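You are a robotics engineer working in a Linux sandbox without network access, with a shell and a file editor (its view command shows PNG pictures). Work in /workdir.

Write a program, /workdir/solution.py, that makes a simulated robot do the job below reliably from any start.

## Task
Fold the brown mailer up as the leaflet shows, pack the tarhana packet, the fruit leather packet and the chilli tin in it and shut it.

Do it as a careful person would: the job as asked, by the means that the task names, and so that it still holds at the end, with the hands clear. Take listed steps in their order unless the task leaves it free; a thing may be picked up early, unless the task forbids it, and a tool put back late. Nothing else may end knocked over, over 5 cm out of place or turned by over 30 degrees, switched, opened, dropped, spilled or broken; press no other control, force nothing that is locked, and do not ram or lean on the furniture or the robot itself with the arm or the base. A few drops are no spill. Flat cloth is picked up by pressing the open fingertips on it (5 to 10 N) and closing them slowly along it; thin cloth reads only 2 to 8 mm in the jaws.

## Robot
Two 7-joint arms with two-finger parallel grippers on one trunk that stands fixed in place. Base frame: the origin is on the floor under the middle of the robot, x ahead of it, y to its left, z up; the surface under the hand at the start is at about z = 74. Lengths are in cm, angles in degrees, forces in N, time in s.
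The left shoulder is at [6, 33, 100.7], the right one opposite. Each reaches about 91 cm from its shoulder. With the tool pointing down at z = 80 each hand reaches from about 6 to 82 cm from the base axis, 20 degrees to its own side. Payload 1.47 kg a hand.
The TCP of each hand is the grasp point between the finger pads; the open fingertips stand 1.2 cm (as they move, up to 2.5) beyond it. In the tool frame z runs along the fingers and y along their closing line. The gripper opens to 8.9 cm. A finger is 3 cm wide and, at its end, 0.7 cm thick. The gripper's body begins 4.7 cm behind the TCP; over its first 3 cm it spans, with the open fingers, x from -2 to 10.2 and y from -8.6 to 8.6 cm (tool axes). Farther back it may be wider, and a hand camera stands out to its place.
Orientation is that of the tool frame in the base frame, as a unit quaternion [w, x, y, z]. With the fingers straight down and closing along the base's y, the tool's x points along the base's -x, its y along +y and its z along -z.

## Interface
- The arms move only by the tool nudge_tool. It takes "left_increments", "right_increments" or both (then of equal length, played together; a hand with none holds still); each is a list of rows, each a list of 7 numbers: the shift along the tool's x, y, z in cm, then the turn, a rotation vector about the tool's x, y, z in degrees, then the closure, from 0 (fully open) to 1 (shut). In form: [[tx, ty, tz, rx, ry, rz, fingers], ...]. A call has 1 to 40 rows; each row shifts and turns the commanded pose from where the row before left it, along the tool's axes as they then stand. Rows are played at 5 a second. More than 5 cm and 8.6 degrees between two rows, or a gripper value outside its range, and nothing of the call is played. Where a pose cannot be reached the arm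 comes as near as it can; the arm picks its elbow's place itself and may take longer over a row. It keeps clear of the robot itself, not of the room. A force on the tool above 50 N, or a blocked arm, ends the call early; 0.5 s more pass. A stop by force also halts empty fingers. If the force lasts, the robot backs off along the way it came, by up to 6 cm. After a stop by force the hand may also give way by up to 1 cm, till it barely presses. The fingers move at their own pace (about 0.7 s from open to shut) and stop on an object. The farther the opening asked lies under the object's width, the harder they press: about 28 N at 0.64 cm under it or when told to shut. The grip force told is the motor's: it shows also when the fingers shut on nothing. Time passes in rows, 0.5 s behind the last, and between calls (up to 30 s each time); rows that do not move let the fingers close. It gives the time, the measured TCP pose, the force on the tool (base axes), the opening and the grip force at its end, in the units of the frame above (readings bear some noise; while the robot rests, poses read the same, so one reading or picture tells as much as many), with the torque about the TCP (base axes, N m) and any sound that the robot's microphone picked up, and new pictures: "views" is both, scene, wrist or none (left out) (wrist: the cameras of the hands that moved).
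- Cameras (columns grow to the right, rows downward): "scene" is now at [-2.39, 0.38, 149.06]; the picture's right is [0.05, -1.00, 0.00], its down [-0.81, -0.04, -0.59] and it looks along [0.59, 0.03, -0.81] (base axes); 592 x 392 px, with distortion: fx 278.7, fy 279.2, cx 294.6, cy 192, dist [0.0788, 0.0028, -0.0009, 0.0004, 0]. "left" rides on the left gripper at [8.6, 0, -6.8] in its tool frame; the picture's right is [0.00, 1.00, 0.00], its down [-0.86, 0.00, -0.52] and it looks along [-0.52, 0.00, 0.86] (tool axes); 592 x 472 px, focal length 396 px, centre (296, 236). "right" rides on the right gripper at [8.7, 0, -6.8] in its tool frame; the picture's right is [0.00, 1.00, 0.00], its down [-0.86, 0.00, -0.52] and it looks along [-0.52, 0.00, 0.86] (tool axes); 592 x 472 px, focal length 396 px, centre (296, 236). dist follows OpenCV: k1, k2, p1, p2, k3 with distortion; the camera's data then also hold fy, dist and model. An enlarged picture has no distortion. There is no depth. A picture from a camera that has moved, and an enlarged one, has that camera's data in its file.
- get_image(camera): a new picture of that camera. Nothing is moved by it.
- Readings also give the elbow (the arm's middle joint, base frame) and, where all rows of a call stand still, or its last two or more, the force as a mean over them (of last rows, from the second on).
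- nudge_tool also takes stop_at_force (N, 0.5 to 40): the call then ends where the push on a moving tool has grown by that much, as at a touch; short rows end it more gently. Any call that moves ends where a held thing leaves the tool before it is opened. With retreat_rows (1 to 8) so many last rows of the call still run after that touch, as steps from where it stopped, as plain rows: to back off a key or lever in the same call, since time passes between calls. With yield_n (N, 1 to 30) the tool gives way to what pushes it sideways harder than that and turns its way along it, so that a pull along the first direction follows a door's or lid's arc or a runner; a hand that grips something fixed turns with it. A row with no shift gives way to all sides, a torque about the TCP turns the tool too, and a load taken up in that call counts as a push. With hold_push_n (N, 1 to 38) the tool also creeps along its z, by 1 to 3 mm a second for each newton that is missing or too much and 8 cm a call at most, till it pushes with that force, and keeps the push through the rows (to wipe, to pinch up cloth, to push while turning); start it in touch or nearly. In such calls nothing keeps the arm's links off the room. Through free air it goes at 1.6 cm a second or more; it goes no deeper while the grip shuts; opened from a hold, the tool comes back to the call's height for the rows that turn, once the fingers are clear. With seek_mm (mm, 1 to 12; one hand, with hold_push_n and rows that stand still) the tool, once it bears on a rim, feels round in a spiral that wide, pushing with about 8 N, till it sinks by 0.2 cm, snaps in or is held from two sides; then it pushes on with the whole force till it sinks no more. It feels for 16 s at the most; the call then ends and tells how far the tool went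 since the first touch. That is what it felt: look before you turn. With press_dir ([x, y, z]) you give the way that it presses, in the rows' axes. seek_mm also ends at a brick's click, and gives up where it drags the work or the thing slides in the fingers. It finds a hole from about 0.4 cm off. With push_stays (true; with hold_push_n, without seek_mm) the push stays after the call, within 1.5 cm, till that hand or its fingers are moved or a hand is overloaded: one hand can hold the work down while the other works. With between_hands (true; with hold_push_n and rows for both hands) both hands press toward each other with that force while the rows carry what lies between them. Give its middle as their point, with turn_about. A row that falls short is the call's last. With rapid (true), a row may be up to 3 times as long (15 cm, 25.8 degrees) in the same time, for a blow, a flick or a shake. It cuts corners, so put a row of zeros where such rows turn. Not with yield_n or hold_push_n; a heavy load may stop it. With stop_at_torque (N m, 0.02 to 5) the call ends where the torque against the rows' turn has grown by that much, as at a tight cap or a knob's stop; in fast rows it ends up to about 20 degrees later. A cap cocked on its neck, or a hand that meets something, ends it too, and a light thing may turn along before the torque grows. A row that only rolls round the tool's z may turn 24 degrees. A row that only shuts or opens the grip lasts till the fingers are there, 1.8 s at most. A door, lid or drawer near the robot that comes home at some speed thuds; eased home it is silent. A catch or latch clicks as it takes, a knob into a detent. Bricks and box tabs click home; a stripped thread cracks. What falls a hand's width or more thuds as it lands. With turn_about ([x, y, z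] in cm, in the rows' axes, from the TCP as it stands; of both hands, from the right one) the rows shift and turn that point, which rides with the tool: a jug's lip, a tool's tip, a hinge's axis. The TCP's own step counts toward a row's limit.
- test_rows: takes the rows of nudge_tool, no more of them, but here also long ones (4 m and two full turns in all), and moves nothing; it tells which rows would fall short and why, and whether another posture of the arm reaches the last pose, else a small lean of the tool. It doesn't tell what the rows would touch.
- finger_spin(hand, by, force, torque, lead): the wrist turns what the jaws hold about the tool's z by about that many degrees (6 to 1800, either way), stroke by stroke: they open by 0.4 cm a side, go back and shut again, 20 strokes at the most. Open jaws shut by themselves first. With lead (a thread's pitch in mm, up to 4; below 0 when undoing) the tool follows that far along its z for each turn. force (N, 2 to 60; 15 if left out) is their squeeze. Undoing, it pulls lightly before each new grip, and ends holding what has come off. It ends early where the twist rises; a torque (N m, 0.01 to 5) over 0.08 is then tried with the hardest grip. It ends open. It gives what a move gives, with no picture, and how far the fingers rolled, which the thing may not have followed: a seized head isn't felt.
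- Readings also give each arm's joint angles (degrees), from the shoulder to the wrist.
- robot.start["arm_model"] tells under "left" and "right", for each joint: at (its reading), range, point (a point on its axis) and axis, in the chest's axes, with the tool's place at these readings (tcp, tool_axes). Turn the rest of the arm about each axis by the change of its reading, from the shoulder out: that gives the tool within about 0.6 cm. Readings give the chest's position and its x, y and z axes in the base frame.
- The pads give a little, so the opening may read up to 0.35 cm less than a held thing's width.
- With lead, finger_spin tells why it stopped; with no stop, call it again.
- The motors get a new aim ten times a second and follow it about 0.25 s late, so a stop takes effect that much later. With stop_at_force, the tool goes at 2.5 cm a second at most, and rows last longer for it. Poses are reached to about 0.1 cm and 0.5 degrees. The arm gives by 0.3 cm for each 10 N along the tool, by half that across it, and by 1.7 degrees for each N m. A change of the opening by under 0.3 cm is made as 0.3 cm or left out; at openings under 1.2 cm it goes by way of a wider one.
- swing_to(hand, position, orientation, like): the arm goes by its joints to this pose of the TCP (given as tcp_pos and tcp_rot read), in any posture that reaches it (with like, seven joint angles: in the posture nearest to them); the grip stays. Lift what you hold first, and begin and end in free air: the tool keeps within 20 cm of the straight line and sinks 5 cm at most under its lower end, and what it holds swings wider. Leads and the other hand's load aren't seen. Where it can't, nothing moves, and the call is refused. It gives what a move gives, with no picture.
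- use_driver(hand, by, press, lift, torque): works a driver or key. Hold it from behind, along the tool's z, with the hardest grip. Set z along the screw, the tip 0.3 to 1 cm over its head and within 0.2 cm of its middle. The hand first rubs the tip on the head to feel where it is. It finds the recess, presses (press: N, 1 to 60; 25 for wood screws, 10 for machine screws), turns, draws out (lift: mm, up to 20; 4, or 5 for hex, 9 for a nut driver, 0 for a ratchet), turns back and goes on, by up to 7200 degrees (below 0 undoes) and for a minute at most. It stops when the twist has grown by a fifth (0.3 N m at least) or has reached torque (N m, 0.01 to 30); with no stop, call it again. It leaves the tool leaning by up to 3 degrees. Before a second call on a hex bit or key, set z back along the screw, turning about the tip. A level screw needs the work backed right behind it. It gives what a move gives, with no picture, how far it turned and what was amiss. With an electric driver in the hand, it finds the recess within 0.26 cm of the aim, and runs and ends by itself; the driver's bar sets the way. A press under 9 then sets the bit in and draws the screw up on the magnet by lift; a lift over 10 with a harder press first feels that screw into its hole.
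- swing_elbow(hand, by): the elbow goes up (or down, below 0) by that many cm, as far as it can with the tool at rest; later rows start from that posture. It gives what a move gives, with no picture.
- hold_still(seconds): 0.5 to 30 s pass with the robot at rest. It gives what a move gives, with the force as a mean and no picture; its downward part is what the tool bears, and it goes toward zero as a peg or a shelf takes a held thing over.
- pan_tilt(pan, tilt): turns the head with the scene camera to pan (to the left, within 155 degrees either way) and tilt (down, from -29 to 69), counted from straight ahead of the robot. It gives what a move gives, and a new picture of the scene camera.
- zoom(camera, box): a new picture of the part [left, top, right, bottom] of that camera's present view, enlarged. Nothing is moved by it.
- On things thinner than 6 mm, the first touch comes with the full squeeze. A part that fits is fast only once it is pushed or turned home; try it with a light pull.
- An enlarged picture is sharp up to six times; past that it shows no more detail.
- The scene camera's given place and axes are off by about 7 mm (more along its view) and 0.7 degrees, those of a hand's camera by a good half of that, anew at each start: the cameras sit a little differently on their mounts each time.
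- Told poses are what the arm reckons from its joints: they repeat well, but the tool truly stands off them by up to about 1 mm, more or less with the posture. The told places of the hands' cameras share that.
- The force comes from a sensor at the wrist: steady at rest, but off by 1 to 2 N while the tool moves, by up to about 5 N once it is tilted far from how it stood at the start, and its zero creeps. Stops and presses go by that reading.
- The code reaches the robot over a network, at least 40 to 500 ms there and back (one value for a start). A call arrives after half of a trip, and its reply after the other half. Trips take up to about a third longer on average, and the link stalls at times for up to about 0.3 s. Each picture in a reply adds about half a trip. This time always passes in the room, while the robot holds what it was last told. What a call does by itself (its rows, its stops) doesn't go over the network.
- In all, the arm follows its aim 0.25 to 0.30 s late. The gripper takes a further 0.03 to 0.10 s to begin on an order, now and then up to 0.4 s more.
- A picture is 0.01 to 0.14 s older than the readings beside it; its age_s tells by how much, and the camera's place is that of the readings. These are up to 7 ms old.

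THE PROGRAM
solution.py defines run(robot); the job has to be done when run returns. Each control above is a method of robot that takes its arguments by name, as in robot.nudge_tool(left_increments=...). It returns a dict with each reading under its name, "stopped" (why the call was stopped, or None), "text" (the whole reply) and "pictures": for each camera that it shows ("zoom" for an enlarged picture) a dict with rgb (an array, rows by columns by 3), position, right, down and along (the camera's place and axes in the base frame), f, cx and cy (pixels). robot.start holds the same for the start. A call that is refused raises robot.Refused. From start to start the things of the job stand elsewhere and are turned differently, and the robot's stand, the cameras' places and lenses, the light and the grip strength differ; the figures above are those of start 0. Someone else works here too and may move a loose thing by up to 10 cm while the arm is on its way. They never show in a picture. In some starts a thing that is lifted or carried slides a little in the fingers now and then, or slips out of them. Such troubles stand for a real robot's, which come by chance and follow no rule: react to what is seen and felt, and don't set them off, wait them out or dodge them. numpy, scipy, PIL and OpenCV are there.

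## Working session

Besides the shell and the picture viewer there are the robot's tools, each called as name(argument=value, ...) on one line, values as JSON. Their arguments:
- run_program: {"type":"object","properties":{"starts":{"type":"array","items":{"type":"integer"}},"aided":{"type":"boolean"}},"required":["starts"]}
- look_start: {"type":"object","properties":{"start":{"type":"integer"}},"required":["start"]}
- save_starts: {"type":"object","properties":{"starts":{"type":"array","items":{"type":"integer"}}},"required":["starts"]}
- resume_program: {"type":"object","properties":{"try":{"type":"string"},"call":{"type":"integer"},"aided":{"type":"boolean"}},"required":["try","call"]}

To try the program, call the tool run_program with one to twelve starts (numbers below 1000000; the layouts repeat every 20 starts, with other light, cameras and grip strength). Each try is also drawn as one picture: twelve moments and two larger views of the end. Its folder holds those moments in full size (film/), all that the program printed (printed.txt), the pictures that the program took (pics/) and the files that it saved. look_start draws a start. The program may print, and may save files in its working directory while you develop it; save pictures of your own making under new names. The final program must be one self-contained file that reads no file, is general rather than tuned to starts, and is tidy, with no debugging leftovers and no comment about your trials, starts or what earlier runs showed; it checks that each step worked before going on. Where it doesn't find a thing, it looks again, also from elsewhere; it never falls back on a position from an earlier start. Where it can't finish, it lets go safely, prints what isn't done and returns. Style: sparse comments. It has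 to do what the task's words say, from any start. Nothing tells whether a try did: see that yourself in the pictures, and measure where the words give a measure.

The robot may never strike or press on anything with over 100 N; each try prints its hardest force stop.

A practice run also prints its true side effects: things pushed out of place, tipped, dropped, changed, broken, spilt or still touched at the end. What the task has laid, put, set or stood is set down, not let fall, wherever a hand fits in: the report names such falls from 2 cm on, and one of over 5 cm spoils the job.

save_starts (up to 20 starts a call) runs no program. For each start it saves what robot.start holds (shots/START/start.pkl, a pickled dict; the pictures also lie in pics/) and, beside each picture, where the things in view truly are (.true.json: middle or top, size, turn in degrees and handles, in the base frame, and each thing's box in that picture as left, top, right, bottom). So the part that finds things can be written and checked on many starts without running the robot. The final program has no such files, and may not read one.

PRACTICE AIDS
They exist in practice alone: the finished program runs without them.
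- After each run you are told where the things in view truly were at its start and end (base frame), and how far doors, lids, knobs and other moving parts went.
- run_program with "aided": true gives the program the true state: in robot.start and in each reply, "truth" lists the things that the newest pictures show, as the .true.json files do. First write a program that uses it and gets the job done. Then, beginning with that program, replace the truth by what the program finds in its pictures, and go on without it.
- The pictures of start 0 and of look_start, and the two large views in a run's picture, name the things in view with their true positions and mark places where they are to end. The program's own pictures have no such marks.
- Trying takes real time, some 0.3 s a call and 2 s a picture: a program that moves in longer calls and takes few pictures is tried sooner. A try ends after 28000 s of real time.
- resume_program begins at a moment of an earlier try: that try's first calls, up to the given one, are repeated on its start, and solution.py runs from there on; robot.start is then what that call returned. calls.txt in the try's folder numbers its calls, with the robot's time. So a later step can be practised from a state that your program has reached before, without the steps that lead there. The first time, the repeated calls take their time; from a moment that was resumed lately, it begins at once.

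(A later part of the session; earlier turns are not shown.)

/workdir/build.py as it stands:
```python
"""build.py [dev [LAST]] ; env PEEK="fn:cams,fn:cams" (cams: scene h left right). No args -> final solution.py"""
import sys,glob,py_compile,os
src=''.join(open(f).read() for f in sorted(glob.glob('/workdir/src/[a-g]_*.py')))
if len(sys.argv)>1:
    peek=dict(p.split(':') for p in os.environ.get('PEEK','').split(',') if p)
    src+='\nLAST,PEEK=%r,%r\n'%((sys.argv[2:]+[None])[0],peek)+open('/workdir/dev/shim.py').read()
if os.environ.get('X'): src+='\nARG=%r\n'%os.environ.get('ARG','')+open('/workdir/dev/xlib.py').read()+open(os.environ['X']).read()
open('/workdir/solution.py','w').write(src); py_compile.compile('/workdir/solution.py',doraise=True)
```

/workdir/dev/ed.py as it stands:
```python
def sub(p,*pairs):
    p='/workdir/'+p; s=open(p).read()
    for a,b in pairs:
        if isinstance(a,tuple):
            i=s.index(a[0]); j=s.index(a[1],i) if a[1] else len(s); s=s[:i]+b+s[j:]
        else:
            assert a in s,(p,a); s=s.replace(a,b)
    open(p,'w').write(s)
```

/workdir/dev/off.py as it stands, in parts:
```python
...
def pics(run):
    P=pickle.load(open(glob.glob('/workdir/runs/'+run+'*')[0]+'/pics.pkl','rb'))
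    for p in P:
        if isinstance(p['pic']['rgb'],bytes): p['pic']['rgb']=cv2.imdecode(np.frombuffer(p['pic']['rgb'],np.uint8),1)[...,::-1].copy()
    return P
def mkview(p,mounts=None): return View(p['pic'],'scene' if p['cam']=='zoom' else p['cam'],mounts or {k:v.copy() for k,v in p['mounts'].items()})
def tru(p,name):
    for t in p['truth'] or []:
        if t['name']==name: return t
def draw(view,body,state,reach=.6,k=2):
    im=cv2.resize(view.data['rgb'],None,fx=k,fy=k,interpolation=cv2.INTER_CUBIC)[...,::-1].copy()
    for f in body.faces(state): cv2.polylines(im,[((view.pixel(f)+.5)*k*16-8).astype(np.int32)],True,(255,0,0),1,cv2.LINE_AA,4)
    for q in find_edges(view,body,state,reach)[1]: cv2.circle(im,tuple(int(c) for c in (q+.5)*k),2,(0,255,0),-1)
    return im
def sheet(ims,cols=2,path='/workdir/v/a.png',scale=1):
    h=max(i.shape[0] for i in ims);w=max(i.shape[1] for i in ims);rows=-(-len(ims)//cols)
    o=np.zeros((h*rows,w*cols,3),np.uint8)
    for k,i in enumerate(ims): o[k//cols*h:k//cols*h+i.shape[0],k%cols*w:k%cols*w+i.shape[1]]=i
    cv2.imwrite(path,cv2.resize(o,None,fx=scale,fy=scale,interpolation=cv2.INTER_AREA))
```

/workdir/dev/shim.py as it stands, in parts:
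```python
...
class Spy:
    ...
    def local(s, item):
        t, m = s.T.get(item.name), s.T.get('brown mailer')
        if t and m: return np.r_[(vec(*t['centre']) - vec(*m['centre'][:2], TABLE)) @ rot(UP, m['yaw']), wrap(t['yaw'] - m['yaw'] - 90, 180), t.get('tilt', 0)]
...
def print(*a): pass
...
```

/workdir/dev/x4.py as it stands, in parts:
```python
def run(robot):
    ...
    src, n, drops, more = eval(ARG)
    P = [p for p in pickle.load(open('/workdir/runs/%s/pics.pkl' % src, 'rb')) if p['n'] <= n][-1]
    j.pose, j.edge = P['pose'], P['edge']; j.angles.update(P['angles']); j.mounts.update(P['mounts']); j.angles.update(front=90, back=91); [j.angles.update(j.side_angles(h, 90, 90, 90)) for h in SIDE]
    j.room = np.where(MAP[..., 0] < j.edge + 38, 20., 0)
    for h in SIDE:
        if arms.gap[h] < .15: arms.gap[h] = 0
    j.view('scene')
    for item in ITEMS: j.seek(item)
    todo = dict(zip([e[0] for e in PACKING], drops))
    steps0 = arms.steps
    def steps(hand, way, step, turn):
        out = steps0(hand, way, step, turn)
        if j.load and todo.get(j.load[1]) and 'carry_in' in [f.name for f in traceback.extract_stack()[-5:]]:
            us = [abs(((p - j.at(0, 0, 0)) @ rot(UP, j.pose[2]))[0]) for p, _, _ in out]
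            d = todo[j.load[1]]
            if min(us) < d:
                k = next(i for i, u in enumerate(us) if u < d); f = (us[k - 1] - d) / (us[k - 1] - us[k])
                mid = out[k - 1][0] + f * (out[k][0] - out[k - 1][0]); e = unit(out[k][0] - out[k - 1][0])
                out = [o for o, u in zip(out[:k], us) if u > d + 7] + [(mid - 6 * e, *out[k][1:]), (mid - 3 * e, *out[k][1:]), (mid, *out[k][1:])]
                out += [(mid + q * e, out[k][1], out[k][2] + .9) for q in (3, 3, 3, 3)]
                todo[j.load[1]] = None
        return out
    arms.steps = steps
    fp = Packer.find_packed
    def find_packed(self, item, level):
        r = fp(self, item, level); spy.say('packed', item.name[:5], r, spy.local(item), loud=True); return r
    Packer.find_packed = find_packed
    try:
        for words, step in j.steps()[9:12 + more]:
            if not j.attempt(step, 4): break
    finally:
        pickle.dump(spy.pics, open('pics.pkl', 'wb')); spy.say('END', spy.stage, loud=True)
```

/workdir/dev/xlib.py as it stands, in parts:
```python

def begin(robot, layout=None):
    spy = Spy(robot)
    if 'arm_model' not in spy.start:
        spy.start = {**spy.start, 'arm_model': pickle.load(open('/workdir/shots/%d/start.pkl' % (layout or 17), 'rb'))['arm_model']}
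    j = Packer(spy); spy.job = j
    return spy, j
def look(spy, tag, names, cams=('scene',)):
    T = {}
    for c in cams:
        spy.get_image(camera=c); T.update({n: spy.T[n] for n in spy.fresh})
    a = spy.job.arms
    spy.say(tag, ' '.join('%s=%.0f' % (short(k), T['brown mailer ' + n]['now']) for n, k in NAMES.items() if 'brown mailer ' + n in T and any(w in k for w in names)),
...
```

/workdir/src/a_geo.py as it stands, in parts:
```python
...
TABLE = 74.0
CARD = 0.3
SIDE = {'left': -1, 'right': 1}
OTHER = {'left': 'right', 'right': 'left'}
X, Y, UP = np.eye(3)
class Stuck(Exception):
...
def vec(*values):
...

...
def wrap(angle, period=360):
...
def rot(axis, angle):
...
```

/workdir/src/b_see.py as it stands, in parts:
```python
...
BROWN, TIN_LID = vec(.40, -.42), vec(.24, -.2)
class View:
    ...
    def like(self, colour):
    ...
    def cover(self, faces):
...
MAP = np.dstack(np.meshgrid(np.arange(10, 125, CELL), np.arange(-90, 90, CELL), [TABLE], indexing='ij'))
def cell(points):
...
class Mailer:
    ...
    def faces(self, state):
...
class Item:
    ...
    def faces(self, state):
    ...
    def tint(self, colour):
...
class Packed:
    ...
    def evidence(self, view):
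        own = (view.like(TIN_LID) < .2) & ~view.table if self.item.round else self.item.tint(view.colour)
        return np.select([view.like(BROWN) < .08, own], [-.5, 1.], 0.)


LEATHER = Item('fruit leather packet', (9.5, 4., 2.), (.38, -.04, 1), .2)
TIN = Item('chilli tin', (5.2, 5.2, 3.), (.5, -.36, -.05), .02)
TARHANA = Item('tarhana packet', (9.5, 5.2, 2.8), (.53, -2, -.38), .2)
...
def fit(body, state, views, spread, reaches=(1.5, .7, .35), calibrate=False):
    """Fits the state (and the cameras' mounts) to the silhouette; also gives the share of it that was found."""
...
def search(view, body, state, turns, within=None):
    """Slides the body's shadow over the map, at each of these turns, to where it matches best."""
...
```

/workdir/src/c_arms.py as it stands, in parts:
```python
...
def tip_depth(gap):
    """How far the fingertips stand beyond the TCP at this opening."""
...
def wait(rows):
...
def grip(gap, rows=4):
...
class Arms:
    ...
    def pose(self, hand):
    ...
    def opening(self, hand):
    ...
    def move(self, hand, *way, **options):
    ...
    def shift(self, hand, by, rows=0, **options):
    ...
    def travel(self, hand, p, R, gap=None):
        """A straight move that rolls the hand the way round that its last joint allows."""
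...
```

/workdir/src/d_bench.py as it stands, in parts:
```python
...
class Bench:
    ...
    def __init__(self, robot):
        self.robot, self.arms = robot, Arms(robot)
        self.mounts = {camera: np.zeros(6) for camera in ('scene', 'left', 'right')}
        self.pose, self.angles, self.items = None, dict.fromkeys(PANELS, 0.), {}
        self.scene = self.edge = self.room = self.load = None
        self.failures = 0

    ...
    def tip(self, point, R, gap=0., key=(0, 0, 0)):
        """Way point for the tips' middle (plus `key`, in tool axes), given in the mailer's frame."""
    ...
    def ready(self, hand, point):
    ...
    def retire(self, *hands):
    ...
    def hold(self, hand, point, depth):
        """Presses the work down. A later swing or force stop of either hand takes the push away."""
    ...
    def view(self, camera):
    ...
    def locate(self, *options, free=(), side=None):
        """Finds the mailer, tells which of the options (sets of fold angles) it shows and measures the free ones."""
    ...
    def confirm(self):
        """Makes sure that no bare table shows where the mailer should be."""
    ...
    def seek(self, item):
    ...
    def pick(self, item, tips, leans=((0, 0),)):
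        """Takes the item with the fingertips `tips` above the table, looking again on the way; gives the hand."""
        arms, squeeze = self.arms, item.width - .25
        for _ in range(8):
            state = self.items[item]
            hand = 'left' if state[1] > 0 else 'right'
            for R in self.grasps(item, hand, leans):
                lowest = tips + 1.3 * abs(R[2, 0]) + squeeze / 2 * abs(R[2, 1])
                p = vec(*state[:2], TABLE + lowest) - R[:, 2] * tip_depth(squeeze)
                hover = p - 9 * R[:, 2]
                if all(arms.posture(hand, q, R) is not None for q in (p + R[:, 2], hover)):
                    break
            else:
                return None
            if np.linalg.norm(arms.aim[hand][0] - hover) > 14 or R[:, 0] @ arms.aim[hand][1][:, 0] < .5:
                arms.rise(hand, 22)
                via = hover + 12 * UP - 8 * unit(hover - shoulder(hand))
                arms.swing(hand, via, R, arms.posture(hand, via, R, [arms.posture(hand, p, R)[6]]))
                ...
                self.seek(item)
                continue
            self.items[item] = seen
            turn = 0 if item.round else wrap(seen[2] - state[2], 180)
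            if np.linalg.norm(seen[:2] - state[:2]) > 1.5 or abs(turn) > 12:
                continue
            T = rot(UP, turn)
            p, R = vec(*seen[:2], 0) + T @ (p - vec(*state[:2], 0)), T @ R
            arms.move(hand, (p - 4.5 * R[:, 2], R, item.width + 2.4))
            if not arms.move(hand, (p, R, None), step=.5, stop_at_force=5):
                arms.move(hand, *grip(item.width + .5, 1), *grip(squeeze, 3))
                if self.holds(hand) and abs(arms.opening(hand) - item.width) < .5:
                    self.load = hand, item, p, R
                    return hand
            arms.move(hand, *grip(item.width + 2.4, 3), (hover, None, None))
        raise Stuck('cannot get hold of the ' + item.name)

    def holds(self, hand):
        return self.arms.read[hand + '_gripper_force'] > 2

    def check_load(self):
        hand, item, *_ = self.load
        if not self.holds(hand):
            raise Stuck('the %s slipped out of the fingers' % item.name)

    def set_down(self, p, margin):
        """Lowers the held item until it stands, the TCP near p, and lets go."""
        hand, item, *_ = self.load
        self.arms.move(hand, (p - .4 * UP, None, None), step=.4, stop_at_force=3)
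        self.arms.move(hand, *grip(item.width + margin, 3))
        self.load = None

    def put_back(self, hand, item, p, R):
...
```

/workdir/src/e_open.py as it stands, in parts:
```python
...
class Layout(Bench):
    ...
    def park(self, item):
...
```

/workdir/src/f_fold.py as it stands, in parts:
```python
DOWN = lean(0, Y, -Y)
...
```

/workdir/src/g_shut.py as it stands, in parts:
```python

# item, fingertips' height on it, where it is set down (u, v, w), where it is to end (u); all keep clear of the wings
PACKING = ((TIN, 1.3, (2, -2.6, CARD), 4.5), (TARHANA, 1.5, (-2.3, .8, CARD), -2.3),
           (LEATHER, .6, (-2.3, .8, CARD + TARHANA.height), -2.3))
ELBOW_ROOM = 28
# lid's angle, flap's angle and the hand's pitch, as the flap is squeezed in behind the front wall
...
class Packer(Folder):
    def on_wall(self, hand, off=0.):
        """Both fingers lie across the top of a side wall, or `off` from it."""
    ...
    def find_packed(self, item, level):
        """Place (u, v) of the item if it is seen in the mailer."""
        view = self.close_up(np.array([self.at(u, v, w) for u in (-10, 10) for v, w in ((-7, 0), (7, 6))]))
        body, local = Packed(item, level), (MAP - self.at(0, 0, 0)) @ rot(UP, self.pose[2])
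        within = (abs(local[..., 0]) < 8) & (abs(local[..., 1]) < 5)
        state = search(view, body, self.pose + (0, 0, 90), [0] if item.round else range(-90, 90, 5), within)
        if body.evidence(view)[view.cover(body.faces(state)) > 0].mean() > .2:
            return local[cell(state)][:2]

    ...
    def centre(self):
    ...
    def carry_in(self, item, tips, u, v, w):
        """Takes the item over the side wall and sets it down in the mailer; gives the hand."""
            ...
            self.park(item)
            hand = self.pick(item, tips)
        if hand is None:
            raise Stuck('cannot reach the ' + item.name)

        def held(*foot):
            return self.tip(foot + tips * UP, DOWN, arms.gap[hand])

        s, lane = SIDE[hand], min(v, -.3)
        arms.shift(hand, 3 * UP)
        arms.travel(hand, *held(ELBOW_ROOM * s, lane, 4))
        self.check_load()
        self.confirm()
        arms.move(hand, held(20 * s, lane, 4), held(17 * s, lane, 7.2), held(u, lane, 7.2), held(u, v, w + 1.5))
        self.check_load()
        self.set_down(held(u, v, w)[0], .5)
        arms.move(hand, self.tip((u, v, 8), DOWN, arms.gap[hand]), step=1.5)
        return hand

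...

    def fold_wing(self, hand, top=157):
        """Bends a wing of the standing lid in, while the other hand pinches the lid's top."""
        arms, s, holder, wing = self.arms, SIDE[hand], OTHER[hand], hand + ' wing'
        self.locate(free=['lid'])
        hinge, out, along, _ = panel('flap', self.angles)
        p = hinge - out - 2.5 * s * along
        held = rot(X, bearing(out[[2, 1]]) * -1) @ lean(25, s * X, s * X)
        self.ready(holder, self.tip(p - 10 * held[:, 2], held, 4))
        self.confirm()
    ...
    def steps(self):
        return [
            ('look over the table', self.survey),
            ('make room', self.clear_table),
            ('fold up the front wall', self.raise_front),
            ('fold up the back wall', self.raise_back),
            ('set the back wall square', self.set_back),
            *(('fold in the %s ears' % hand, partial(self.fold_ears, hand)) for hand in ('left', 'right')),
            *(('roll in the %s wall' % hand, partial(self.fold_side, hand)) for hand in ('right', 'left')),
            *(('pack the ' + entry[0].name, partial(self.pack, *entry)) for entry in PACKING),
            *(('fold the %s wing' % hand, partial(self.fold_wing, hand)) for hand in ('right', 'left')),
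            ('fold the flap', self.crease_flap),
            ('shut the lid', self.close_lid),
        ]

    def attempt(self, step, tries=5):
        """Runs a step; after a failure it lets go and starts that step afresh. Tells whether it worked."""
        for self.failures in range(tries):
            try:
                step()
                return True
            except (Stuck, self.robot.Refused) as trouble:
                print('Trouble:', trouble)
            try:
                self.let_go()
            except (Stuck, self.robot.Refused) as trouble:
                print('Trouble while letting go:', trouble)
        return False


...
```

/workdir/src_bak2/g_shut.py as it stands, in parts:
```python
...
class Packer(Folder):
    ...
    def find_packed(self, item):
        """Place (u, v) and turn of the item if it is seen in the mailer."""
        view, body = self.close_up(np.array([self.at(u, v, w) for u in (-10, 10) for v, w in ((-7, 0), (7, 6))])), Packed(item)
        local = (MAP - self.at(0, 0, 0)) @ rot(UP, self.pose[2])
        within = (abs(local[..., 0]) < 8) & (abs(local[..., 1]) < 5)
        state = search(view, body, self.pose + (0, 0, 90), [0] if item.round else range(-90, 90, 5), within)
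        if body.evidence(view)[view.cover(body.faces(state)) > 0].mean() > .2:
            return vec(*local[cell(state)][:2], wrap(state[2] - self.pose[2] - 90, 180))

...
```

```bash
cd /workdir && python3 - <<'E'
exec(open('/workdir/dev/ed.py').read())
sub('dev/x4.py',(("                out = [o for o","                todo[j.load[1]] = None"),"""                R, g = out[k][1:]
                out = [o for o, u in zip(out[:k], us) if u > d + 4.5] + [(mid - 3 * e, R, g), (mid, R, g)] + [(mid + q * e, R, g + .9) for q in (3, 6, 6, 6, 6)]
                out = [o for a, b in zip([(*arms.aim[hand], g)] + out, out) for o in ([((a[0] + b[0]) / 2, R, g)] if np.linalg.norm(a[0] - b[0]) > 4.9 else []) + [b]]
"""))
E
X=dev/x4.py ARG="('057_start212',292,(13,13,13),0)" python3 build.py dev
```

```text
(no output)
```

resume_program(try="057_start212", call=292, aided=true)

```text
start 212: the program ran to its end; ended at 971 s after 212 calls; force stops 0; side effects: none; picture: runs/060_start212/film.png
truly, at the start (base frame, cm): brown mailer middle [56.4, -12.8, 74.1], turned -153.0 degrees; tarhana packet middle [69.7, 14.5, 75.4], turned -177.0 degrees; brown mailer inside top [56.5, -13.2, 74.3], turned -153.0 degrees; fruit leather packet middle [52.9, 24.4, 75.0], turned -66.0 degrees; chilli tin middle [49.7, -45.9, 75.5], turned -147.0 degrees; brown mailer right inner wall middle [40.2, -21.2, 74.1], turned to 0.0 degrees (shut 90.0, open 0.0); brown mailer right wall top middle [42.9, -19.8, 74.1], turned to 0.0 degrees (shut 90.0, open 0.0); brown mailer right outer wall middle [45.6, -18.4, 74.1], turned to 0.0 degrees (shut 90.0, open 0.0); brown mailer right back ear middle [50.0, -26.0, 74.1], turned to 0.0 degrees (shut 90.0, open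 0.0); brown mailer front wall middle [52.3, -4.9, 74.1], turned to 0.0 degrees (shut 90.0, open 0.0); brown mailer right front ear middle [41.9, -10.4, 74.1], turned to -0.0 degrees (shut 90.0, open 0.0); brown mailer left front ear middle [62.7, 0.4, 74.1], turned to -0.0 degrees (shut 90.0, open 0.0); brown mailer right lid wing middle [55.5, -33.3, 74.1], turned to 0.0 degrees (shut 90.0, open 0.0); brown mailer back wall middle [60.5, -20.7, 74.1], turned to -0.0 degrees (shut 90.0, open 0.0); brown mailer lid middle [64.5, -28.5, 74.1], turned to -0.0 degrees (shut 90.0, open 0.0); brown mailer left outer wall middle [67.1, -7.2, 74.1], turned to 0.0 degrees (shut 90.0, open 0.0)
truly, at the end (base frame, cm): brown mailer middle [46.4, 4.3, 74.1], turned -90.0 degrees; tarhana packet middle [63.0, 40.5, 75.4], turned -153.0 degrees; brown mailer inside top [46.8, 4.3, 74.3], turned -90.0 degrees; fruit leather packet middle [50.1, 40.8, 75.0], turned -46.0 degrees; chilli tin middle [43.1, -23.0, 75.5], turned -48.0 degrees; brown mailer right lid wing middle [52.6, -6.0, 85.8], turned to 0.9 degrees (shut 90.0, open 0.0); brown mailer left lid wing middle [52.7, 14.5, 85.8], turned to 0.0 degrees (shut 90.0, open 0.0); brown mailer right wall top middle [46.4, -4.8, 79.7], turned to 86.4 degrees (shut 90.0, open 0.0); brown mailer left wall top middle [46.4, 13.3, 79.7], turned to 88.3 degrees (shut 90.0, open 0.0); brown mailer tuck flap middle [52.7, 4.2, 94.0], turned to 0.0 degrees (shut 90.0, open 0.0); brown mailer right outer wall middle [46.4, -5.1, 76.9], turned to 89.5 degrees (shut 90.0, open 0.0); brown mailer right front ear middle [42.9, -4.7, 76.8], turned to 89.5 degrees (shut 90.0, open 0.0); brown mailer left outer wall middle [46.4, 13.6,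 76.9], turned to 89.5 degrees (shut 90.0, open 0.0); brown mailer left front ear middle [43.0, 13.3, 76.8], turned to 89.5 degrees (shut 90.0, open 0.0); brown mailer right inner wall middle [46.4, -4.4, 77.0], turned to 92.9 degrees (shut 90.0, open 0.0); brown mailer left inner wall middle [46.4, 12.9, 77.0], turned to 90.9 degrees (shut 90.0, open 0.0)
truly, parts that move: brown mailer right inner wall turns from 90 (shut) to 0 (open) degrees: 0 at the start, 0 to 92.9 on the way, 92.9 at the end; brown mailer right wall top turns from 90 (shut) to 0 (open) degrees: 0 at the start, 0 to 86.4 on the way, 86.4 at the end; brown mailer right outer wall turns from 90 (shut) to 0 (open) degrees: 0 at the start, 0 to 89.5 on the way, 89.5 at the end; brown mailer right back ear turns from 90 (shut) to 0 (open) degrees: 0 at the start, 0 to 0 on the way, 0 at the end; brown mailer front wall turns from 90 (shut) to 0 (open) degrees: 0 at the start, 0 to 89.3 on the way, 89.3 at the end; brown mailer right front ear turns from 90 (shut) to 0 (open) degrees: -0 at the start, -0 to 89.5 on the way, 89.5 at the end; brown mailer left front ear turns from 90 (shut) to 0 (open) degrees: -0 at the start, -0 to 89.5 on the way, 89.5 at the end; brown mailer right lid wing turns from 90 (shut) to 0 (open) degrees: 0 at the start, 0 to 0.9 on the way, 0.9 at the end
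[16 653s] FAILED pack chilli tin Stuck('the chilli tin slipped out of the fingers') carry_in:1365/check_load:840
[23 662s] packed chill None [ 24.5  -3.    1.5 -48.  180. ]
[83 763s] FAILED pack chilli tin Stuck('cannot get hold of the chilli tin') carry_in:1346/park:888/pick:832
[90 772s] packed chill None [ 27.2  -3.    1.5 -49.  180. ]
[150 870s] FAILED pack chilli tin Stuck('cannot get hold of the chilli tin') carry_in:1346/park:888/pick:832
[157 879s] packed chill None [ 27.8  -3.2   1.5 -49.  180. ]
[207 962s] FAILED pack chilli tin Stuck('cannot get hold of the chilli tin') carry_in:1346/park:888/pick:832
[212 971s] END pack chilli tin
```

```bash
cd /workdir && sed -n '/\[2[3-9] /p;/\[3[0-9] /p;/\[4[0-3] /p' runs/060_start212/log.txt | grep -v "ready\|retire" | cut -c1-150; cat > /tmp/a.py <<'E'
exec(open('/workdir/dev/off.py').read())
P=pics('060_start212')
ims=[]
for p in P:
    if p['cam']=='right' and len(ims)<2:
        v=mkview(p); t=tru(p,'chilli tin'); st=vec(*t['centre'][:2],0)
        near = np.linalg.norm(MAP[..., :2] - st[:2], axis=2) < 18
        s=st
        for _ in range(2): s = search(v, TIN, s, [0], near)
        s2,share=fit(TIN,s,[v],[2,2,15],(1.2,.6,.4))
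        inside=v.cover(TIN.faces(s2))>0
        print(p['n'],st,s,s2,share,v.table[inside].mean(),TIN.tint(v.colour[inside]).mean(),np.median(v.colour[inside],0))
        ims.append(draw(v,TIN,s2,k=1))
sheet(ims,2)
E
python3 /tmp/a.py
```

```text
[23 662s] packed chilli tin None [ 24.5  -3.    1.5 -48.  180. ]
[23 662s] packed chill None [ 24.5  -3.    1.5 -48.  180. ]
[24 662s] seek chilli tin [ 43.9 -24.8   0.1] ([43.5, -24.3, 75.5], -48.0)
[29 672s]     pack/carry_in/draw l e [-0.2  0.1 -0. ] F [-0.3 -0.3 -0.2] o 0.96 17.4 [  24   13    8  131   -3   37 -147] 
[30 673s]     pack/carry_in/draw l e [-0.1  0.1 -0. ] F [-0.2  0.  -0.2] o 0.96 16.7 [  21   10    7  134   -2   36 -150] 
[31 675s]     pack/carry_in/draw l e [-0.2  0.  -0. ] F [-0.1 -0.1 -0.1] o 3.0 0.0 [  21    2    8  131    0   47 -152] 
[33 678s] locate pose [ 46.5   3.2 -90.3] (B91 lid0) err [ 0.1  0.  -0.3] rt=86/90
[33 678s] draw ['left', np.float64(3.156705410369458)] None
[34 678s] seek chilli tin [ 43.9 -24.8  -0.2] ([43.5, -24.3, 75.5], -48.0)
[36 684s]     carry_in/park/pick r e [ 0. -0.  0.] F [ 0.4  0.4 -0.2] o 8.88 0.1 [ 11  -6   1 143   0  43   0] 
[38 686s]     carry_in/park/pick r e [-0.  0. -0.] F [-0.1  0.7 -0.3] o 7.56 0.0 [ 12   0   1 146   0  35   1] 
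[39 688s]     carry_in/park/pick r e [-0.  0.  0.] F [ 0.3  0.3 -0.2] o 7.56 0.0 [ 12   7   1 147   0  26   1] 
[40 691s]     carry_in/park/pick r e [-0.  0.  0.] F [ 0.2  0.3 -0.2] o 4.97 0.4 [ 12   7   1 147   0  26   1] 
[41 693s]     carry_in/park/pick r e [-0.   0.   0.1] F [-0.2  0.3 -0.6] o 7.56 0.1 [ 11  -6   1 143   0  43   0] 
[42 694s]     carry_in/park/pick r e [ 0.  -0.   0.1] F [ 0.3  0.3 -0.3] o 8.88 0.0 [ 11  -7   2 144   0  43   0] 
9 [ 46.9 -47.4   0. ] [ 47.  -47.5   0. ] [ 47.   -47.48   1.67] 0.8958333333333334 0.04471726857245273 0.0745586522089793 [ 0.18 -0.12]
37 [ 43.5 -24.3   0. ] [ 43.5 -24.    0. ] [ 43.47 -24.33   1.9 ] 1.0 0.036242800177226406 0.6065573770491803 [ 0.57 -0.12]
```

View /workdir/v/a.png

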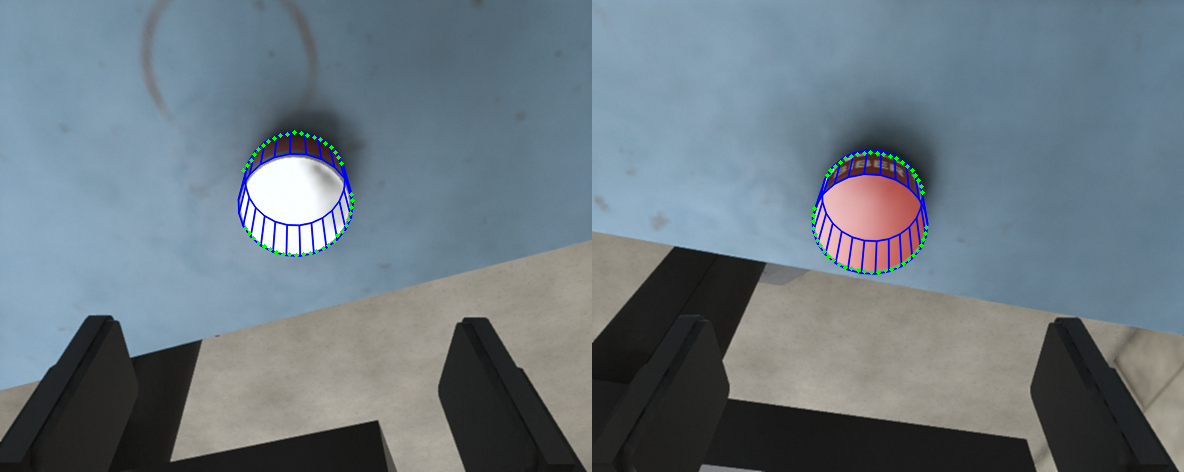

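```bash
cd /workdir && python3 - <<'E'
exec(open('/workdir/dev/ed.py').read())
sub('src/d_bench.py',("arms, squeeze = self.arms, item.width - .25","arms, squeeze = self.arms, item.width - (.5 if item.round else .25)"))
sub('src/b_see.py',("""        own = (view.like(TIN_LID) < .2) & ~view.table if self.item.round else self.item.tint(view.colour)
""","""        own = self.item.tint(view.colour) | (self.item.round & (view.like(TIN_LID) < .2) & ~view.table)
"""))
E
X=dev/x4.py ARG="('057_start212',292,(13,13,13),0)" python3 build.py dev
```

```text
(no output)
```

resume_program(try="057_start212", call=292, aided=true)

```text
start 212: the program ran to its end; ended at 1079 s after 262 calls; force stops 0; side effects: none; picture: runs/061_start212/film.png
truly, at the start (base frame, cm): brown mailer middle [56.4, -12.8, 74.1], turned -153.0 degrees; tarhana packet middle [69.7, 14.5, 75.4], turned -177.0 degrees; brown mailer inside top [56.5, -13.2, 74.3], turned -153.0 degrees; fruit leather packet middle [52.9, 24.4, 75.0], turned -66.0 degrees; chilli tin middle [49.7, -45.9, 75.5], turned -147.0 degrees; brown mailer right inner wall middle [40.2, -21.2, 74.1], turned to 0.0 degrees (shut 90.0, open 0.0); brown mailer right wall top middle [42.9, -19.8, 74.1], turned to 0.0 degrees (shut 90.0, open 0.0); brown mailer right outer wall middle [45.6, -18.4, 74.1], turned to 0.0 degrees (shut 90.0, open 0.0); brown mailer right back ear middle [50.0, -26.0, 74.1], turned to 0.0 degrees (shut 90.0, open 0.0); brown mailer front wall middle [52.3, -4.9, 74.1], turned to 0.0 degrees (shut 90.0, open 0.0); brown mailer right front ear middle [41.9, -10.4, 74.1], turned to -0.0 degrees (shut 90.0, open 0.0); brown mailer left front ear middle [62.7, 0.4, 74.1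], turned to -0.0 degrees (shut 90.0, open 0.0); brown mailer right lid wing middle [55.5, -33.3, 74.1], turned to 0.0 degrees (shut 90.0, open 0.0); brown mailer back wall middle [60.5, -20.7, 74.1], turned to -0.0 degrees (shut 90.0, open 0.0); brown mailer lid middle [64.5, -28.5, 74.1], turned to -0.0 degrees (shut 90.0, open 0.0); brown mailer left outer wall middle [67.1, -7.2, 74.1], turned to 0.0 degrees (shut 90.0, open 0.0)
truly, at the end (base frame, cm): brown mailer middle [46.5, 0.3, 74.1], turned -90.0 degrees; tarhana packet middle [47.1, 2.4, 75.7], turned 180.0 degrees; brown mailer inside top [46.9, 0.3, 74.3], turned -90.0 degrees; fruit leather packet middle [47.8, 33.5, 75.0], turned -51.0 degrees; chilli tin middle [44.0, -4.1, 75.8], turned -23.0 degrees; brown mailer right lid wing middle [52.8, -10.0, 85.8], turned to 0.9 degrees (shut 90.0, open 0.0); brown mailer left lid wing middle [52.9, 10.5, 85.8], turned to 0.0 degrees (shut 90.0, open 0.0); brown mailer left wall top middle [46.5, 9.3, 79.7], turned to 88.4 degrees (shut 90.0, open 0.0); brown mailer right wall top middle [46.4, -8.7, 79.7], turned to 85.4 degrees (shut 90.0, open 0.0); brown mailer tuck flap middle [53.1, 0.3, 94.0], turned to 0.0 degrees (shut 90.0, open 0.0); brown mailer left outer wall middle [46.5, 9.6, 76.9], turned to 89.5 degrees (shut 90.0, open 0.0); brown mailer right outer wall middle [46.4, -9.1, 76.9], turned to 89.5 degrees (shut 90.0, open 0.0); brown mailer left front ear middle [43.1, 9.3, 76.8], turned to 89.5 degrees (shut 90.0, open 0.0); brown mailer right front ear middle [43.0, -8.7, 76.8], turned to 89.5 degrees (shut 90.0, open 0.0); brown mailer left inner wall middle [46.5, 8.9, 77.0], turned to 90.8 degrees (shut 90.0, open 0.0); brown mailer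 right inner wall middle [46.4, -8.4, 77.0], turned to 93.9 degrees (shut 90.0, open 0.0)
truly, parts that move: brown mailer right inner wall turns from 90 (shut) to 0 (open) degrees: 0 at the start, 0 to 94.7 on the way, 93.9 at the end; brown mailer right wall top turns from 90 (shut) to 0 (open) degrees: 0 at the start, 0 to 86.4 on the way, 85.4 at the end; brown mailer right outer wall turns from 90 (shut) to 0 (open) degrees: 0 at the start, 0 to 89.6 on the way, 89.5 at the end; brown mailer right back ear turns from 90 (shut) to 0 (open) degrees: 0 at the start, 0 to 0 on the way, 0 at the end; brown mailer front wall turns from 90 (shut) to 0 (open) degrees: 0 at the start, 0 to 89.4 on the way, 89.4 at the end; brown mailer right front ear turns from 90 (shut) to 0 (open) degrees: -0 at the start, -0 to 89.5 on the way, 89.5 at the end; brown mailer left front ear turns from 90 (shut) to 0 (open) degrees: -0 at the start, -0 to 90 on the way, 89.5 at the end; brown mailer right lid wing turns from 90 (shut) to 0 (open) degrees: 0 at the start, 0 to 0.9 on the way, 0.9 at the end
[15 650s] FAILED pack chilli tin Stuck('the chilli tin slipped out of the fingers') carry_in:1362/check_load:840
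[22 660s] packed chill None [34.1 -3.5  1.5  9.   0. ]
[33 683s] FAILED pack chilli tin Stuck('the chilli tin slipped out of the fingers') carry_in:1365/check_load:840
[40 692s] packed chill None [ 20.2  -2.2   1.5   0.  180. ]
[102 799s] packed chill [ 4.8 -2.5] [  4.4  -2.4   1.8 -23.  180. ]
[121 834s] FAILED pack tarhana packet Stuck('the tarhana packet slipped out of the fingers') carry_in:1365/check_load:840
[128 845s] packed tarha None [-27.9  -0.3   5.3   0.    0. ]
[179 938s] packed tarha [-2.3  0.5] [ -2.1   0.6   1.7   0.  180. ]
[196 964s] FAILED pack fruit leather packet Stuck('the left hand cannot reach the work') carry_in:1361/travel:572
[207 983s] packed fruit None [-33.1   0.8   1.  -51.    0. ]
[215 996s] FAILED pack fruit leather packet Stuck('the left hand cannot reach the work') carry_in:1361/travel:572
[226 1015s] packed fruit None [-33.2   1.    1.  -51.    0. ]
[234 1028s] FAILED pack fruit leather packet Stuck('the left hand cannot reach the work') carry_in:1361/travel:572
[245 1048s] packed fruit None [-33.1   1.2   1.  -51.    0. ]
[253 1060s] FAILED pack fruit leather packet Stuck('the left hand cannot reach the work') carry_in:1361/travel:572
[262 1079s] END pack fruit leather packet
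```

```bash
cd /workdir && python3 - <<'E'
exec(open('/workdir/dev/ed.py').read())
sub('src/g_shut.py',("""        def held(*foot):
            return self.tip(foot + tips * UP, DOWN, arms.gap[hand])

        s, lane = SIDE[hand], min(v, -.3)
""","""        s, lane = SIDE[hand], min(v, -.3)

        def held(*foot, turn=0):
            return self.tip(foot + tips * UP, rot(UP, -s * turn) @ DOWN, arms.gap[hand])

"""),("held(ELBOW_ROOM * s, lane, 4))","held(ELBOW_ROOM * s, lane, 4, turn=25))"),
("""arms.move(hand, held(20 * s, lane, 4), held(17 * s, lane, 7.2), held(u, lane, 7.2), held(u, v, w + 1.5))""",
"""arms.move(hand, held(20 * s, lane, 4, turn=12), held(17 * s, lane, 7.2, turn=6), held(u, lane, 7.2),
                  held(u, v, w + 1.5))"""))
E
sed -n '/def carry_in/,/def slide/p' src/g_shut.py; grep -E "\] (seek|pick) (tarh|fruit)" runs/061_start212/log.txt | cut -c1-120 | head -12; X=dev/x4.py ARG="('057_start212',292,(8,8,13),0)" python3 build.py dev
```

```text
    def carry_in(self, item, tips, u, v, w):
        """Takes the item over the side wall and sets it down in the mailer; gives the hand."""
        arms = self.arms
        self.seek(item)
        y = self.items[item][1]
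        if abs(y - self.pose[1]) < ELBOW_ROOM - 1:
            away = np.sign(self.pose[1] - y)
            self.draw('left' if away > 0 else 'right', np.clip(y + away * ELBOW_ROOM, -18, 18))
            self.seek(item)
        if abs(y) < ELBOW_ROOM - 1:
            self.park(item)
            self.retire(*SIDE)
        self.centre()
        hand = self.pick(item, tips)
        if hand is None:
            self.park(item)
            hand = self.pick(item, tips)
        if hand is None:
            raise Stuck('cannot reach the ' + item.name)

        s, lane = SIDE[hand], min(v, -.3)

        def held(*foot, turn=0):
            return self.tip(foot + tips * UP, rot(UP, -s * turn) @ DOWN, arms.gap[hand])

        arms.shift(hand, 3 * UP)
        arms.travel(hand, *held(ELBOW_ROOM * s, lane, 4, turn=25))
        self.check_load()
        self.confirm()
        arms.move(hand, held(20 * s, lane, 4, turn=12), held(17 * s, lane, 7.2, turn=6), held(u, lane, 7.2),
                  held(u, v, w + 1.5))
        self.check_load()
        self.set_down(held(u, v, w)[0], .5)
        arms.move(hand, self.tip((u, v, 8), DOWN, arms.gap[hand]), step=1.5)
        return hand

    def slide(self, hand, item, u, v, goal):
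[2 0s] seek fruit leather packet [ 50.7  41.1 137.5] ([50.1, 40.8, 75.0], -46.0)
[4 0s] seek tarhana packet [62.  41.5 42.5] ([63.0, 40.5, 75.4], -153.0)
[108 808s] seek tarhana packet [  64.    41.7 -154.2] ([63.0, 40.5, 75.4], -153.0)
[112 813s] seek tarhana packet [  64.2   41.2 -163.1] ([63.0, 40.5, 75.4], -153.0)
[117 823s] pick tarhana packet left [63.  40.5 26.7] ([63.0, 40.5, 75.4], -153.0)
[129 845s] seek tarhana packet [  45.9   17.6 -181.2] ([46.2, 27.7, 79.3], 0.0)
[139 864s] seek tarhana packet [  45.9   17.5 -180.5] ([46.2, 27.7, 79.3], 0.0)
[145 878s] pick tarhana packet left [46.2 17.9 -0.3] ([46.2, 27.7, 79.3], 0.0)
[167 917s] pick tarhana packet left [46.4 53.5 47.5] ([46.5, 53.4, 75.4], 47.0)
[181 938s] seek fruit leather packet [ 50.5  40.8 136.5] ([50.1, 40.8, 75.0], -46.0)
[195 963s] pick fruit leather packet left [ 47.1  33.6 129.3] ([47.1, 33.4, 75.0], -51.0)
[208 983s] seek fruit leather packet [ 47.8  33.4 130.7] ([47.3, 33.4, 75.0], -51.0)
```

resume_program(try="057_start212", call=292, aided=true)

```text
start 212: the program ran to its end; ended at 965 s after 200 calls; force stops 0; side effects: pc tarhana was dropped, not set down; pc chilli was dropped, not set down; tarhana packet was let fall 6 cm into its place; chilli tin was let fall 6 cm into its place; picture: runs/062_start212/film.png
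truly, at the start (base frame, cm): brown mailer middle [56.4, -12.8, 74.1], turned -153.0 degrees; tarhana packet middle [69.7, 14.5, 75.4], turned -177.0 degrees; brown mailer inside top [56.5, -13.2, 74.3], turned -153.0 degrees; fruit leather packet middle [52.9, 24.4, 75.0], turned -66.0 degrees; chilli tin middle [49.7, -45.9, 75.5], turned -147.0 degrees; brown mailer right inner wall middle [40.2, -21.2, 74.1], turned to 0.0 degrees (shut 90.0, open 0.0); brown mailer right wall top middle [42.9, -19.8, 74.1], turned to 0.0 degrees (shut 90.0, open 0.0); brown mailer right outer wall middle [45.6, -18.4, 74.1], turned to 0.0 degrees (shut 90.0, open 0.0); brown mailer right back ear middle [50.0, -26.0, 74.1], turned to 0.0 degrees (shut 90.0, open 0.0); brown mailer front wall middle [52.3, -4.9, 74.1], turned to 0.0 degrees (shut 90.0, open 0.0); brown mailer right front ear middle [41.9, -10.4, 74.1], turned to -0.0 degrees (shut 90.0, open 0.0); brown mailer left front ear middle [62.7, 0.4, 74.1], turned to -0.0 degrees (shut 90.0, open 0.0); brown mailer right lid wing middle [55.5, -33.3, 74.1], turned to 0.0 degrees (shut 90.0, open 0.0); brown mailer back wall middle [60.5, -20.7, 74.1], turned to -0.0 degrees (shut 90.0, open 0.0); brown mailer lid middle [64.5, -28.5, 74.1], turned to -0.0 degrees (shut 90.0, open 0.0); brown mailer left outer wall middle [67.1, -7.2, 74.1], turned to 0.0 degrees (shut 90.0, open 0.0)
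truly, at the end (base frame, cm): brown mailer middle [45.5, 0.0, 74.1], turned -94.0 degrees; tarhana packet middle [45.8, 1.6, 75.7], turned -3.0 degrees; brown mailer inside top [45.9, -0.1, 74.3], turned -94.0 degrees; fruit leather packet middle [46.5, 2.1, 78.1], turned -4.0 degrees; chilli tin middle [41.6, -5.5, 76.8], turned -2.0 degrees; brown mailer right lid wing middle [51.1, -10.7, 85.8], turned to 0.8 degrees (shut 90.0, open 0.0); brown mailer left lid wing middle [52.5, 9.7, 85.8], turned to 0.0 degrees (shut 90.0, open 0.0); brown mailer right wall top middle [44.8, -9.0, 79.7], turned to 88.4 degrees (shut 90.0, open 0.0); brown mailer left wall top middle [46.1, 9.0, 79.7], turned to 89.8 degrees (shut 90.0, open 0.0); brown mailer tuck flap middle [52.1, -0.5, 94.0], turned to 0.0 degrees (shut 90.0, open 0.0); brown mailer right outer wall middle [44.8, -9.4, 76.9], turned to 89.5 degrees (shut 90.0, open 0.0); brown mailer left front ear middle [42.6, 9.2, 76.8], turned to 89.5 degrees (shut 90.0, open 0.0); brown mailer left outer wall middle [46.1, 9.3, 76.9], turned to 89.5 degrees (shut 90.0, open 0.0); brown mailer right front ear middle [41.4, -8.8, 76.8], turned to 89.5 degrees (shut 90.0, open 0.0); brown mailer right inner wall middle [44.9, -8.7, 77.0], turned to 90.8 degrees (shut 90.0, open 0.0); brown mailer left inner wall middle [46.0, 8.6, 76.9], turned to 89.4 degrees (shut 90.0, open 0.0)
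truly, parts that move: brown mailer right inner wall turns from 90 (shut) to 0 (open) degrees: 0 at the start, 0 to 92.9 on the way, 90.8 at the end; brown mailer right wall top turns from 90 (shut) to 0 (open) degrees: 0 at the start, 0 to 90.2 on the way, 88.4 at the end; brown mailer right outer wall turns from 90 (shut) to 0 (open) degrees: 0 at the start, 0 to 90.5 on the way, 89.5 at the end; brown mailer right back ear turns from 90 (shut) to 0 (open) degrees: 0 at the start, 0 to 0 on the way, 0 at the end; brown mailer front wall turns from 90 (shut) to 0 (open) degrees: 0 at the start, 0 to 89.4 on the way, 89.2 at the end; brown mailer right front ear turns from 90 (shut) to 0 (open) degrees: -0 at the start, -0 to 89.6 on the way, 89.5 at the end; brown mailer left front ear turns from 90 (shut) to 0 (open) degrees: -0 at the start, -0 to 90 on the way, 89.5 at the end; brown mailer right lid wing turns from 90 (shut) to 0 (open) degrees: 0 at the start, 0 to 0.9 on the way, 0.8 at the end
[16 653s] FAILED pack chilli tin Stuck('the chilli tin slipped out of the fingers') carry_in:1367/check_load:840
[23 664s] packed chill [ 6.6 -3. ] [ 5.6 -3.3  2.8  6.  88. ]
[42 694s] packed chill [ 6.6 -3. ] [ 5.5 -3.4  2.9  2.  88. ]
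[42 694s] FAILED pack chilli tin Stuck('the chilli tin is not in its place in the mailer') 
[46 697s] packed chill [ 6.6 -3. ] [ 5.5 -3.4  2.9  2.  88. ]
[65 727s] packed chill [ 6.3 -2.5] [ 5.6 -3.4  2.9  2.  88. ]
[65 727s] FAILED pack chilli tin Stuck('the chilli tin is not in its place in the mailer') 
[69 730s] packed chill [ 6.3 -3. ] [ 5.6 -3.4  2.9  2.  88. ]
[88 757s] packed chill [ 6.3 -3.1] [ 6.5 -3.4  2.9  2.  88. ]
[107 792s] FAILED pack tarhana packet Stuck('the tarhana packet slipped out of the fingers') carry_in:1367/check_load:840
[114 804s] packed tarha [-1.7 -0.1] [ -1.7   0.1   1.7   0.  180. ]
[122 816s] packed tarha [-1.7 -0.1] [ -1.7   0.1   1.7   0.  180. ]
[134 839s] FAILED pack fruit leather packet Stuck('the fruit leather packet slipped out of the fingers') carry_in:1367/check_load:840
[141 849s] packed fruit None [-11.8  -0.4   1.    2.    0. ]
[200 965s] packed fruit [-2.  -0.1] [-2.2  0.9  4.1  0.   0. ]
[200 965s] END pack fruit leather packet
```

```bash
cd /workdir && python3 - <<'E'
exec(open('/workdir/dev/ed.py').read())
sub('src/d_bench.py',
("""        arms, squeeze = self.arms, item.width - (.5 if item.round else .25)
""","""        arms = self.arms
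"""),
("""                lowest = tips + 1.3 * abs(R[2, 0]) + squeeze / 2 * abs(R[2, 1])
                p = vec(*state[:2], TABLE + lowest) - R[:, 2] * tip_depth(squeeze)
""","""                lowest = tips + 1.3 * abs(R[2, 0]) + item.width / 2 * abs(R[2, 1])
                p = vec(*state[:2], TABLE + lowest) - R[:, 2] * tip_depth(item.width)
"""),
(("            arms.move(hand, (p - 4.5 * R[:, 2], R, item.width + 2.4))","    def holds"),
"""            if self.grasp(hand, item, p, R, 1.2 if tried % 2 else 2.4):
                return hand
            tried += 1
            on_edge = arms.opening(hand) < item.width and not self.holds(hand)
            arms.move(hand, *grip(item.width + 1.2, 3), (hover, None, None))
            if on_edge:
                self.tip_over(hand, item, R)
        raise Stuck('cannot get hold of the ' + item.name)

    def grasp(self, hand, item, p, R, margin):
        arms = self.arms
        arms.move(hand, (p - 4.5 * R[:, 2], R, item.width + margin))
        if not arms.move(hand, (p, R, None), step=.5, stop_at_force=5):
            arms.move(hand, *grip(item.width + .5, 1), *grip(item.width - (.5 if item.round else .25), 3))
            if self.holds(hand) and abs(arms.opening(hand) - item.width) < .5:
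                self.load = hand, item, p, R
        return self.load is not None

    def tip_over(self, hand, item, R):
        \"\"\"Pushes an item that stands on edge over on to its face, away from the table's edge.\"\"\"
        way = np.cross(UP, R[:, 0]) * (1 if R[1, 0] < 0 else -1)
        p = vec(*self.items[item][:2], TABLE + item.width - 1) - R[:, 2] * tip_depth(0)
        self.arms.move(hand, (p - 4 * way + 4 * UP, R, 0), *wait(3), (p - 4 * way, R, 0))
        self.arms.move(hand, (p + 2 * way, R, 0), (p + 8 * UP, R, 0), step=1)

"""),
("""        arms = self.arms
        for _ in range(8):
            state = self.items[item]""","""        arms, tried = self.arms, 0
        for _ in range(8):
            state = self.items[item]"""),
("""        if not self.holds(hand):
            raise Stuck('the %s slipped""","""        if not self.holds(hand):
            self.fallen = item
            raise Stuck('the %s slipped"""),
("""        self.arms.move(hand, *grip(item.width + margin, 3))
        self.load = None
""","""        self.arms.move(hand, *grip(item.width + margin, 3))
        self.load = self.fallen = None
"""),
("self.scene = self.edge = self.room = self.load = None","self.scene = self.edge = self.room = self.load = self.fallen = None"))
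sub('src/g_shut.py',
('"""Place (u, v) of the item if it is seen in the mailer."""','"""Place (u, v) and turn of the item if it is seen in the mailer."""'),
("return local[cell(state)][:2]","return np.r_[local[cell(state)][:2], wrap(state[2] - self.pose[2] - 90)]"),
(("    def carry_in(","    def fold_wing"),'''    def held(self, foot, turn=0):
        """Way point that brings the bottom of the held item to `foot`."""
        hand, item, *_ = self.load
        return self.tip(foot + PACKING[item][0] * UP, rot(UP, -SIDE[hand] * turn) @ DOWN, self.arms.gap[hand])

    def make_way(self, item):
        """An item that lies too near the mailer for the hand is parked afresh, with the mailer drawn aside."""
        y = self.items[item][1]
        if abs(y - self.pose[1]) < ELBOW_ROOM - 2:
            away = np.sign(self.pose[1] - y)
            self.draw('left' if away > 0 else 'right', np.clip(y + away * ELBOW_ROOM, -18, 18))
            self.seek(item)
        if abs(y) < ELBOW_ROOM - 2:
            self.park(item)
            self.retire(*SIDE)
        self.centre()

    def fetch(self, item):
        """Brings the item from the table over the side wall; gives the hand."""
        arms, (tips, (u, v, w), _) = self.arms, PACKING[item]
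        self.seek(item)
        self.make_way(item)
        hand = self.pick(item, tips)
        if hand is None:
            self.park(item)
            hand = self.pick(item, tips)
        if hand is None:
            raise Stuck('cannot reach the ' + item.name)
        s, lane = SIDE[hand], min(v, -.3)
        arms.shift(hand, 3 * UP)
        arms.travel(hand, *self.held((ELBOW_ROOM * s, lane, 4), 25))
        self.check_load()
        self.confirm()
        arms.move(hand, self.held((20 * s, lane, 4), 12), self.held((17 * s, lane, 7.2), 6),
                  self.held((u, lane, 7.2)), self.held((u, v, w + 1.5)))
        return hand

    def take_up(self, item, u, v, turn):
        """Lifts an item that has fallen into the mailer; one that lies by a wall is first pushed off it."""
        hand, (tips, spot, _) = 'right' if u > 0 else 'left', PACKING[item]
        s, v = SIDE[hand], np.clip(v, -3.3, 1)
        self.ready(hand, self.tip((u, v, 12), DOWN))
        if abs(u) + item.width / 2 > 5.3:
            self.slide(hand, v, 8.3 * s, 5.6 * s, 4.4)
            raise Stuck('the %s lay by a wall' % item.name)
        R = rot(UP, np.clip(turn, -20, 20)) @ DOWN
        if not self.grasp(hand, item, *self.tip((u, v, spot[2] + tips), R, item.width)[:2], 1.2):
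            raise Stuck('cannot get hold of the ' + item.name)
        self.arms.move(hand, (self.arms.aim[hand][0] + 1.5 * UP, None, None), self.held(spot + 1.5 * UP), step=1)
        return hand

    def slide(self, hand, v, start, end, gap=0.):
        """Pushes with the back of a finger from u = start to end; an open hand goes astride the side wall."""
        arms, holder, d = self.arms, OTHER[hand], np.sign(end - start)
        above, top, down = (self.tip((start - d * gap / 2, v, w), DOWN, gap) for w in (8, 6.2, 2.8))
        self.ready(holder, self.on_wall(holder, 2.5))
        arms.move(hand, above, *wait(3), top)
        arms.move(hand, down, step=.5, stop_at_force=3)
        self.hold(holder, self.on_wall(holder), .5)
        p = arms.aim[hand][0] + self.way(end - start, 0, 0)
        arms.move(hand, (arms.aim[hand][0] - .2 * UP, None, None), (p - .2 * UP, None, None), step=.5)
        arms.move(hand, (p + self.way(-.4 * d, 0, .5), None, None), (p + self.way(-.4 * d, 0, 6), None, None))
        arms.move(holder, self.on_wall(holder, 3))

    def pack(self, item):
        _, spot, goal = PACKING[item]
        u, v, w = spot

        def in_place():
            return place is not None and (self.failures > 4 or abs(place[0] - goal) < 1.1 and not self.fallen)

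        self.locate()
        place = self.find_packed(item, w) if self.failures else None
        if not in_place():
            hand = self.fetch(item) if place is None else self.take_up(item, *place)
            self.check_load()
            self.set_down(self.held(spot)[0], .5)
            self.arms.move(hand, self.tip((u, v, 8), DOWN, self.arms.gap[hand]), step=1.5)
            if goal > u:
                self.slide(hand, v, u - item.width / 2 - 1.4, goal - item.width / 2 - .65)
            self.arms.move(hand, self.tip((u, -1, 11), DOWN), self.tip((20 * SIDE[hand], -2, 16), DOWN), step=4)
            self.retire(*SIDE)
            self.locate()
            place = self.find_packed(item, w)
        if not in_place():
            raise Stuck('the %s is not in its place in the mailer' % item.name)
        del self.items[item]

'''),
("""# item, fingertips' height on it, where it is set down (u, v, w), where it is to end (u); all keep clear of the wings
PACKING = ((TIN, 1.3, (2, -2.6, CARD), 4.5), (TARHANA, 1.5, (-2.3, .8, CARD), -2.3),
           (LEATHER, .6, (-2.3, .8, CARD + TARHANA.height), -2.3))
""","""# fingertips' height on the item, where it is set down (u, v, w), where it is to end (u); all keep clear of the wings
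PACKING = {TIN: (1.3, (2, -2.6, CARD), 4.5), TARHANA: (1.5, (-2.3, .8, CARD), -2.3),
           LEATHER: (.6, (-2.3, .8, CARD + TARHANA.height), -2.3)}
"""),
("*(('pack the ' + entry[0].name, partial(self.pack, *entry)) for entry in PACKING),","*(('pack the ' + item.name, partial(self.pack, item)) for item in PACKING),"),
("def attempt(self, step, tries=5)","def attempt(self, step, tries=6)"))
sub('dev/shim.py',("def attempt(self, step, tries=5)","def attempt(self, step, tries=6)"))
sub('dev/x4.py',("[e[0] for e in PACKING]","PACKING"),("'carry_in' in","'fetch' in"),("j.attempt(step, 4)","j.attempt(step)"))
E
X=dev/x4.py ARG="('057_start212',292,(8,8,8),4)" python3 build.py dev
```

```text
(no output)
```

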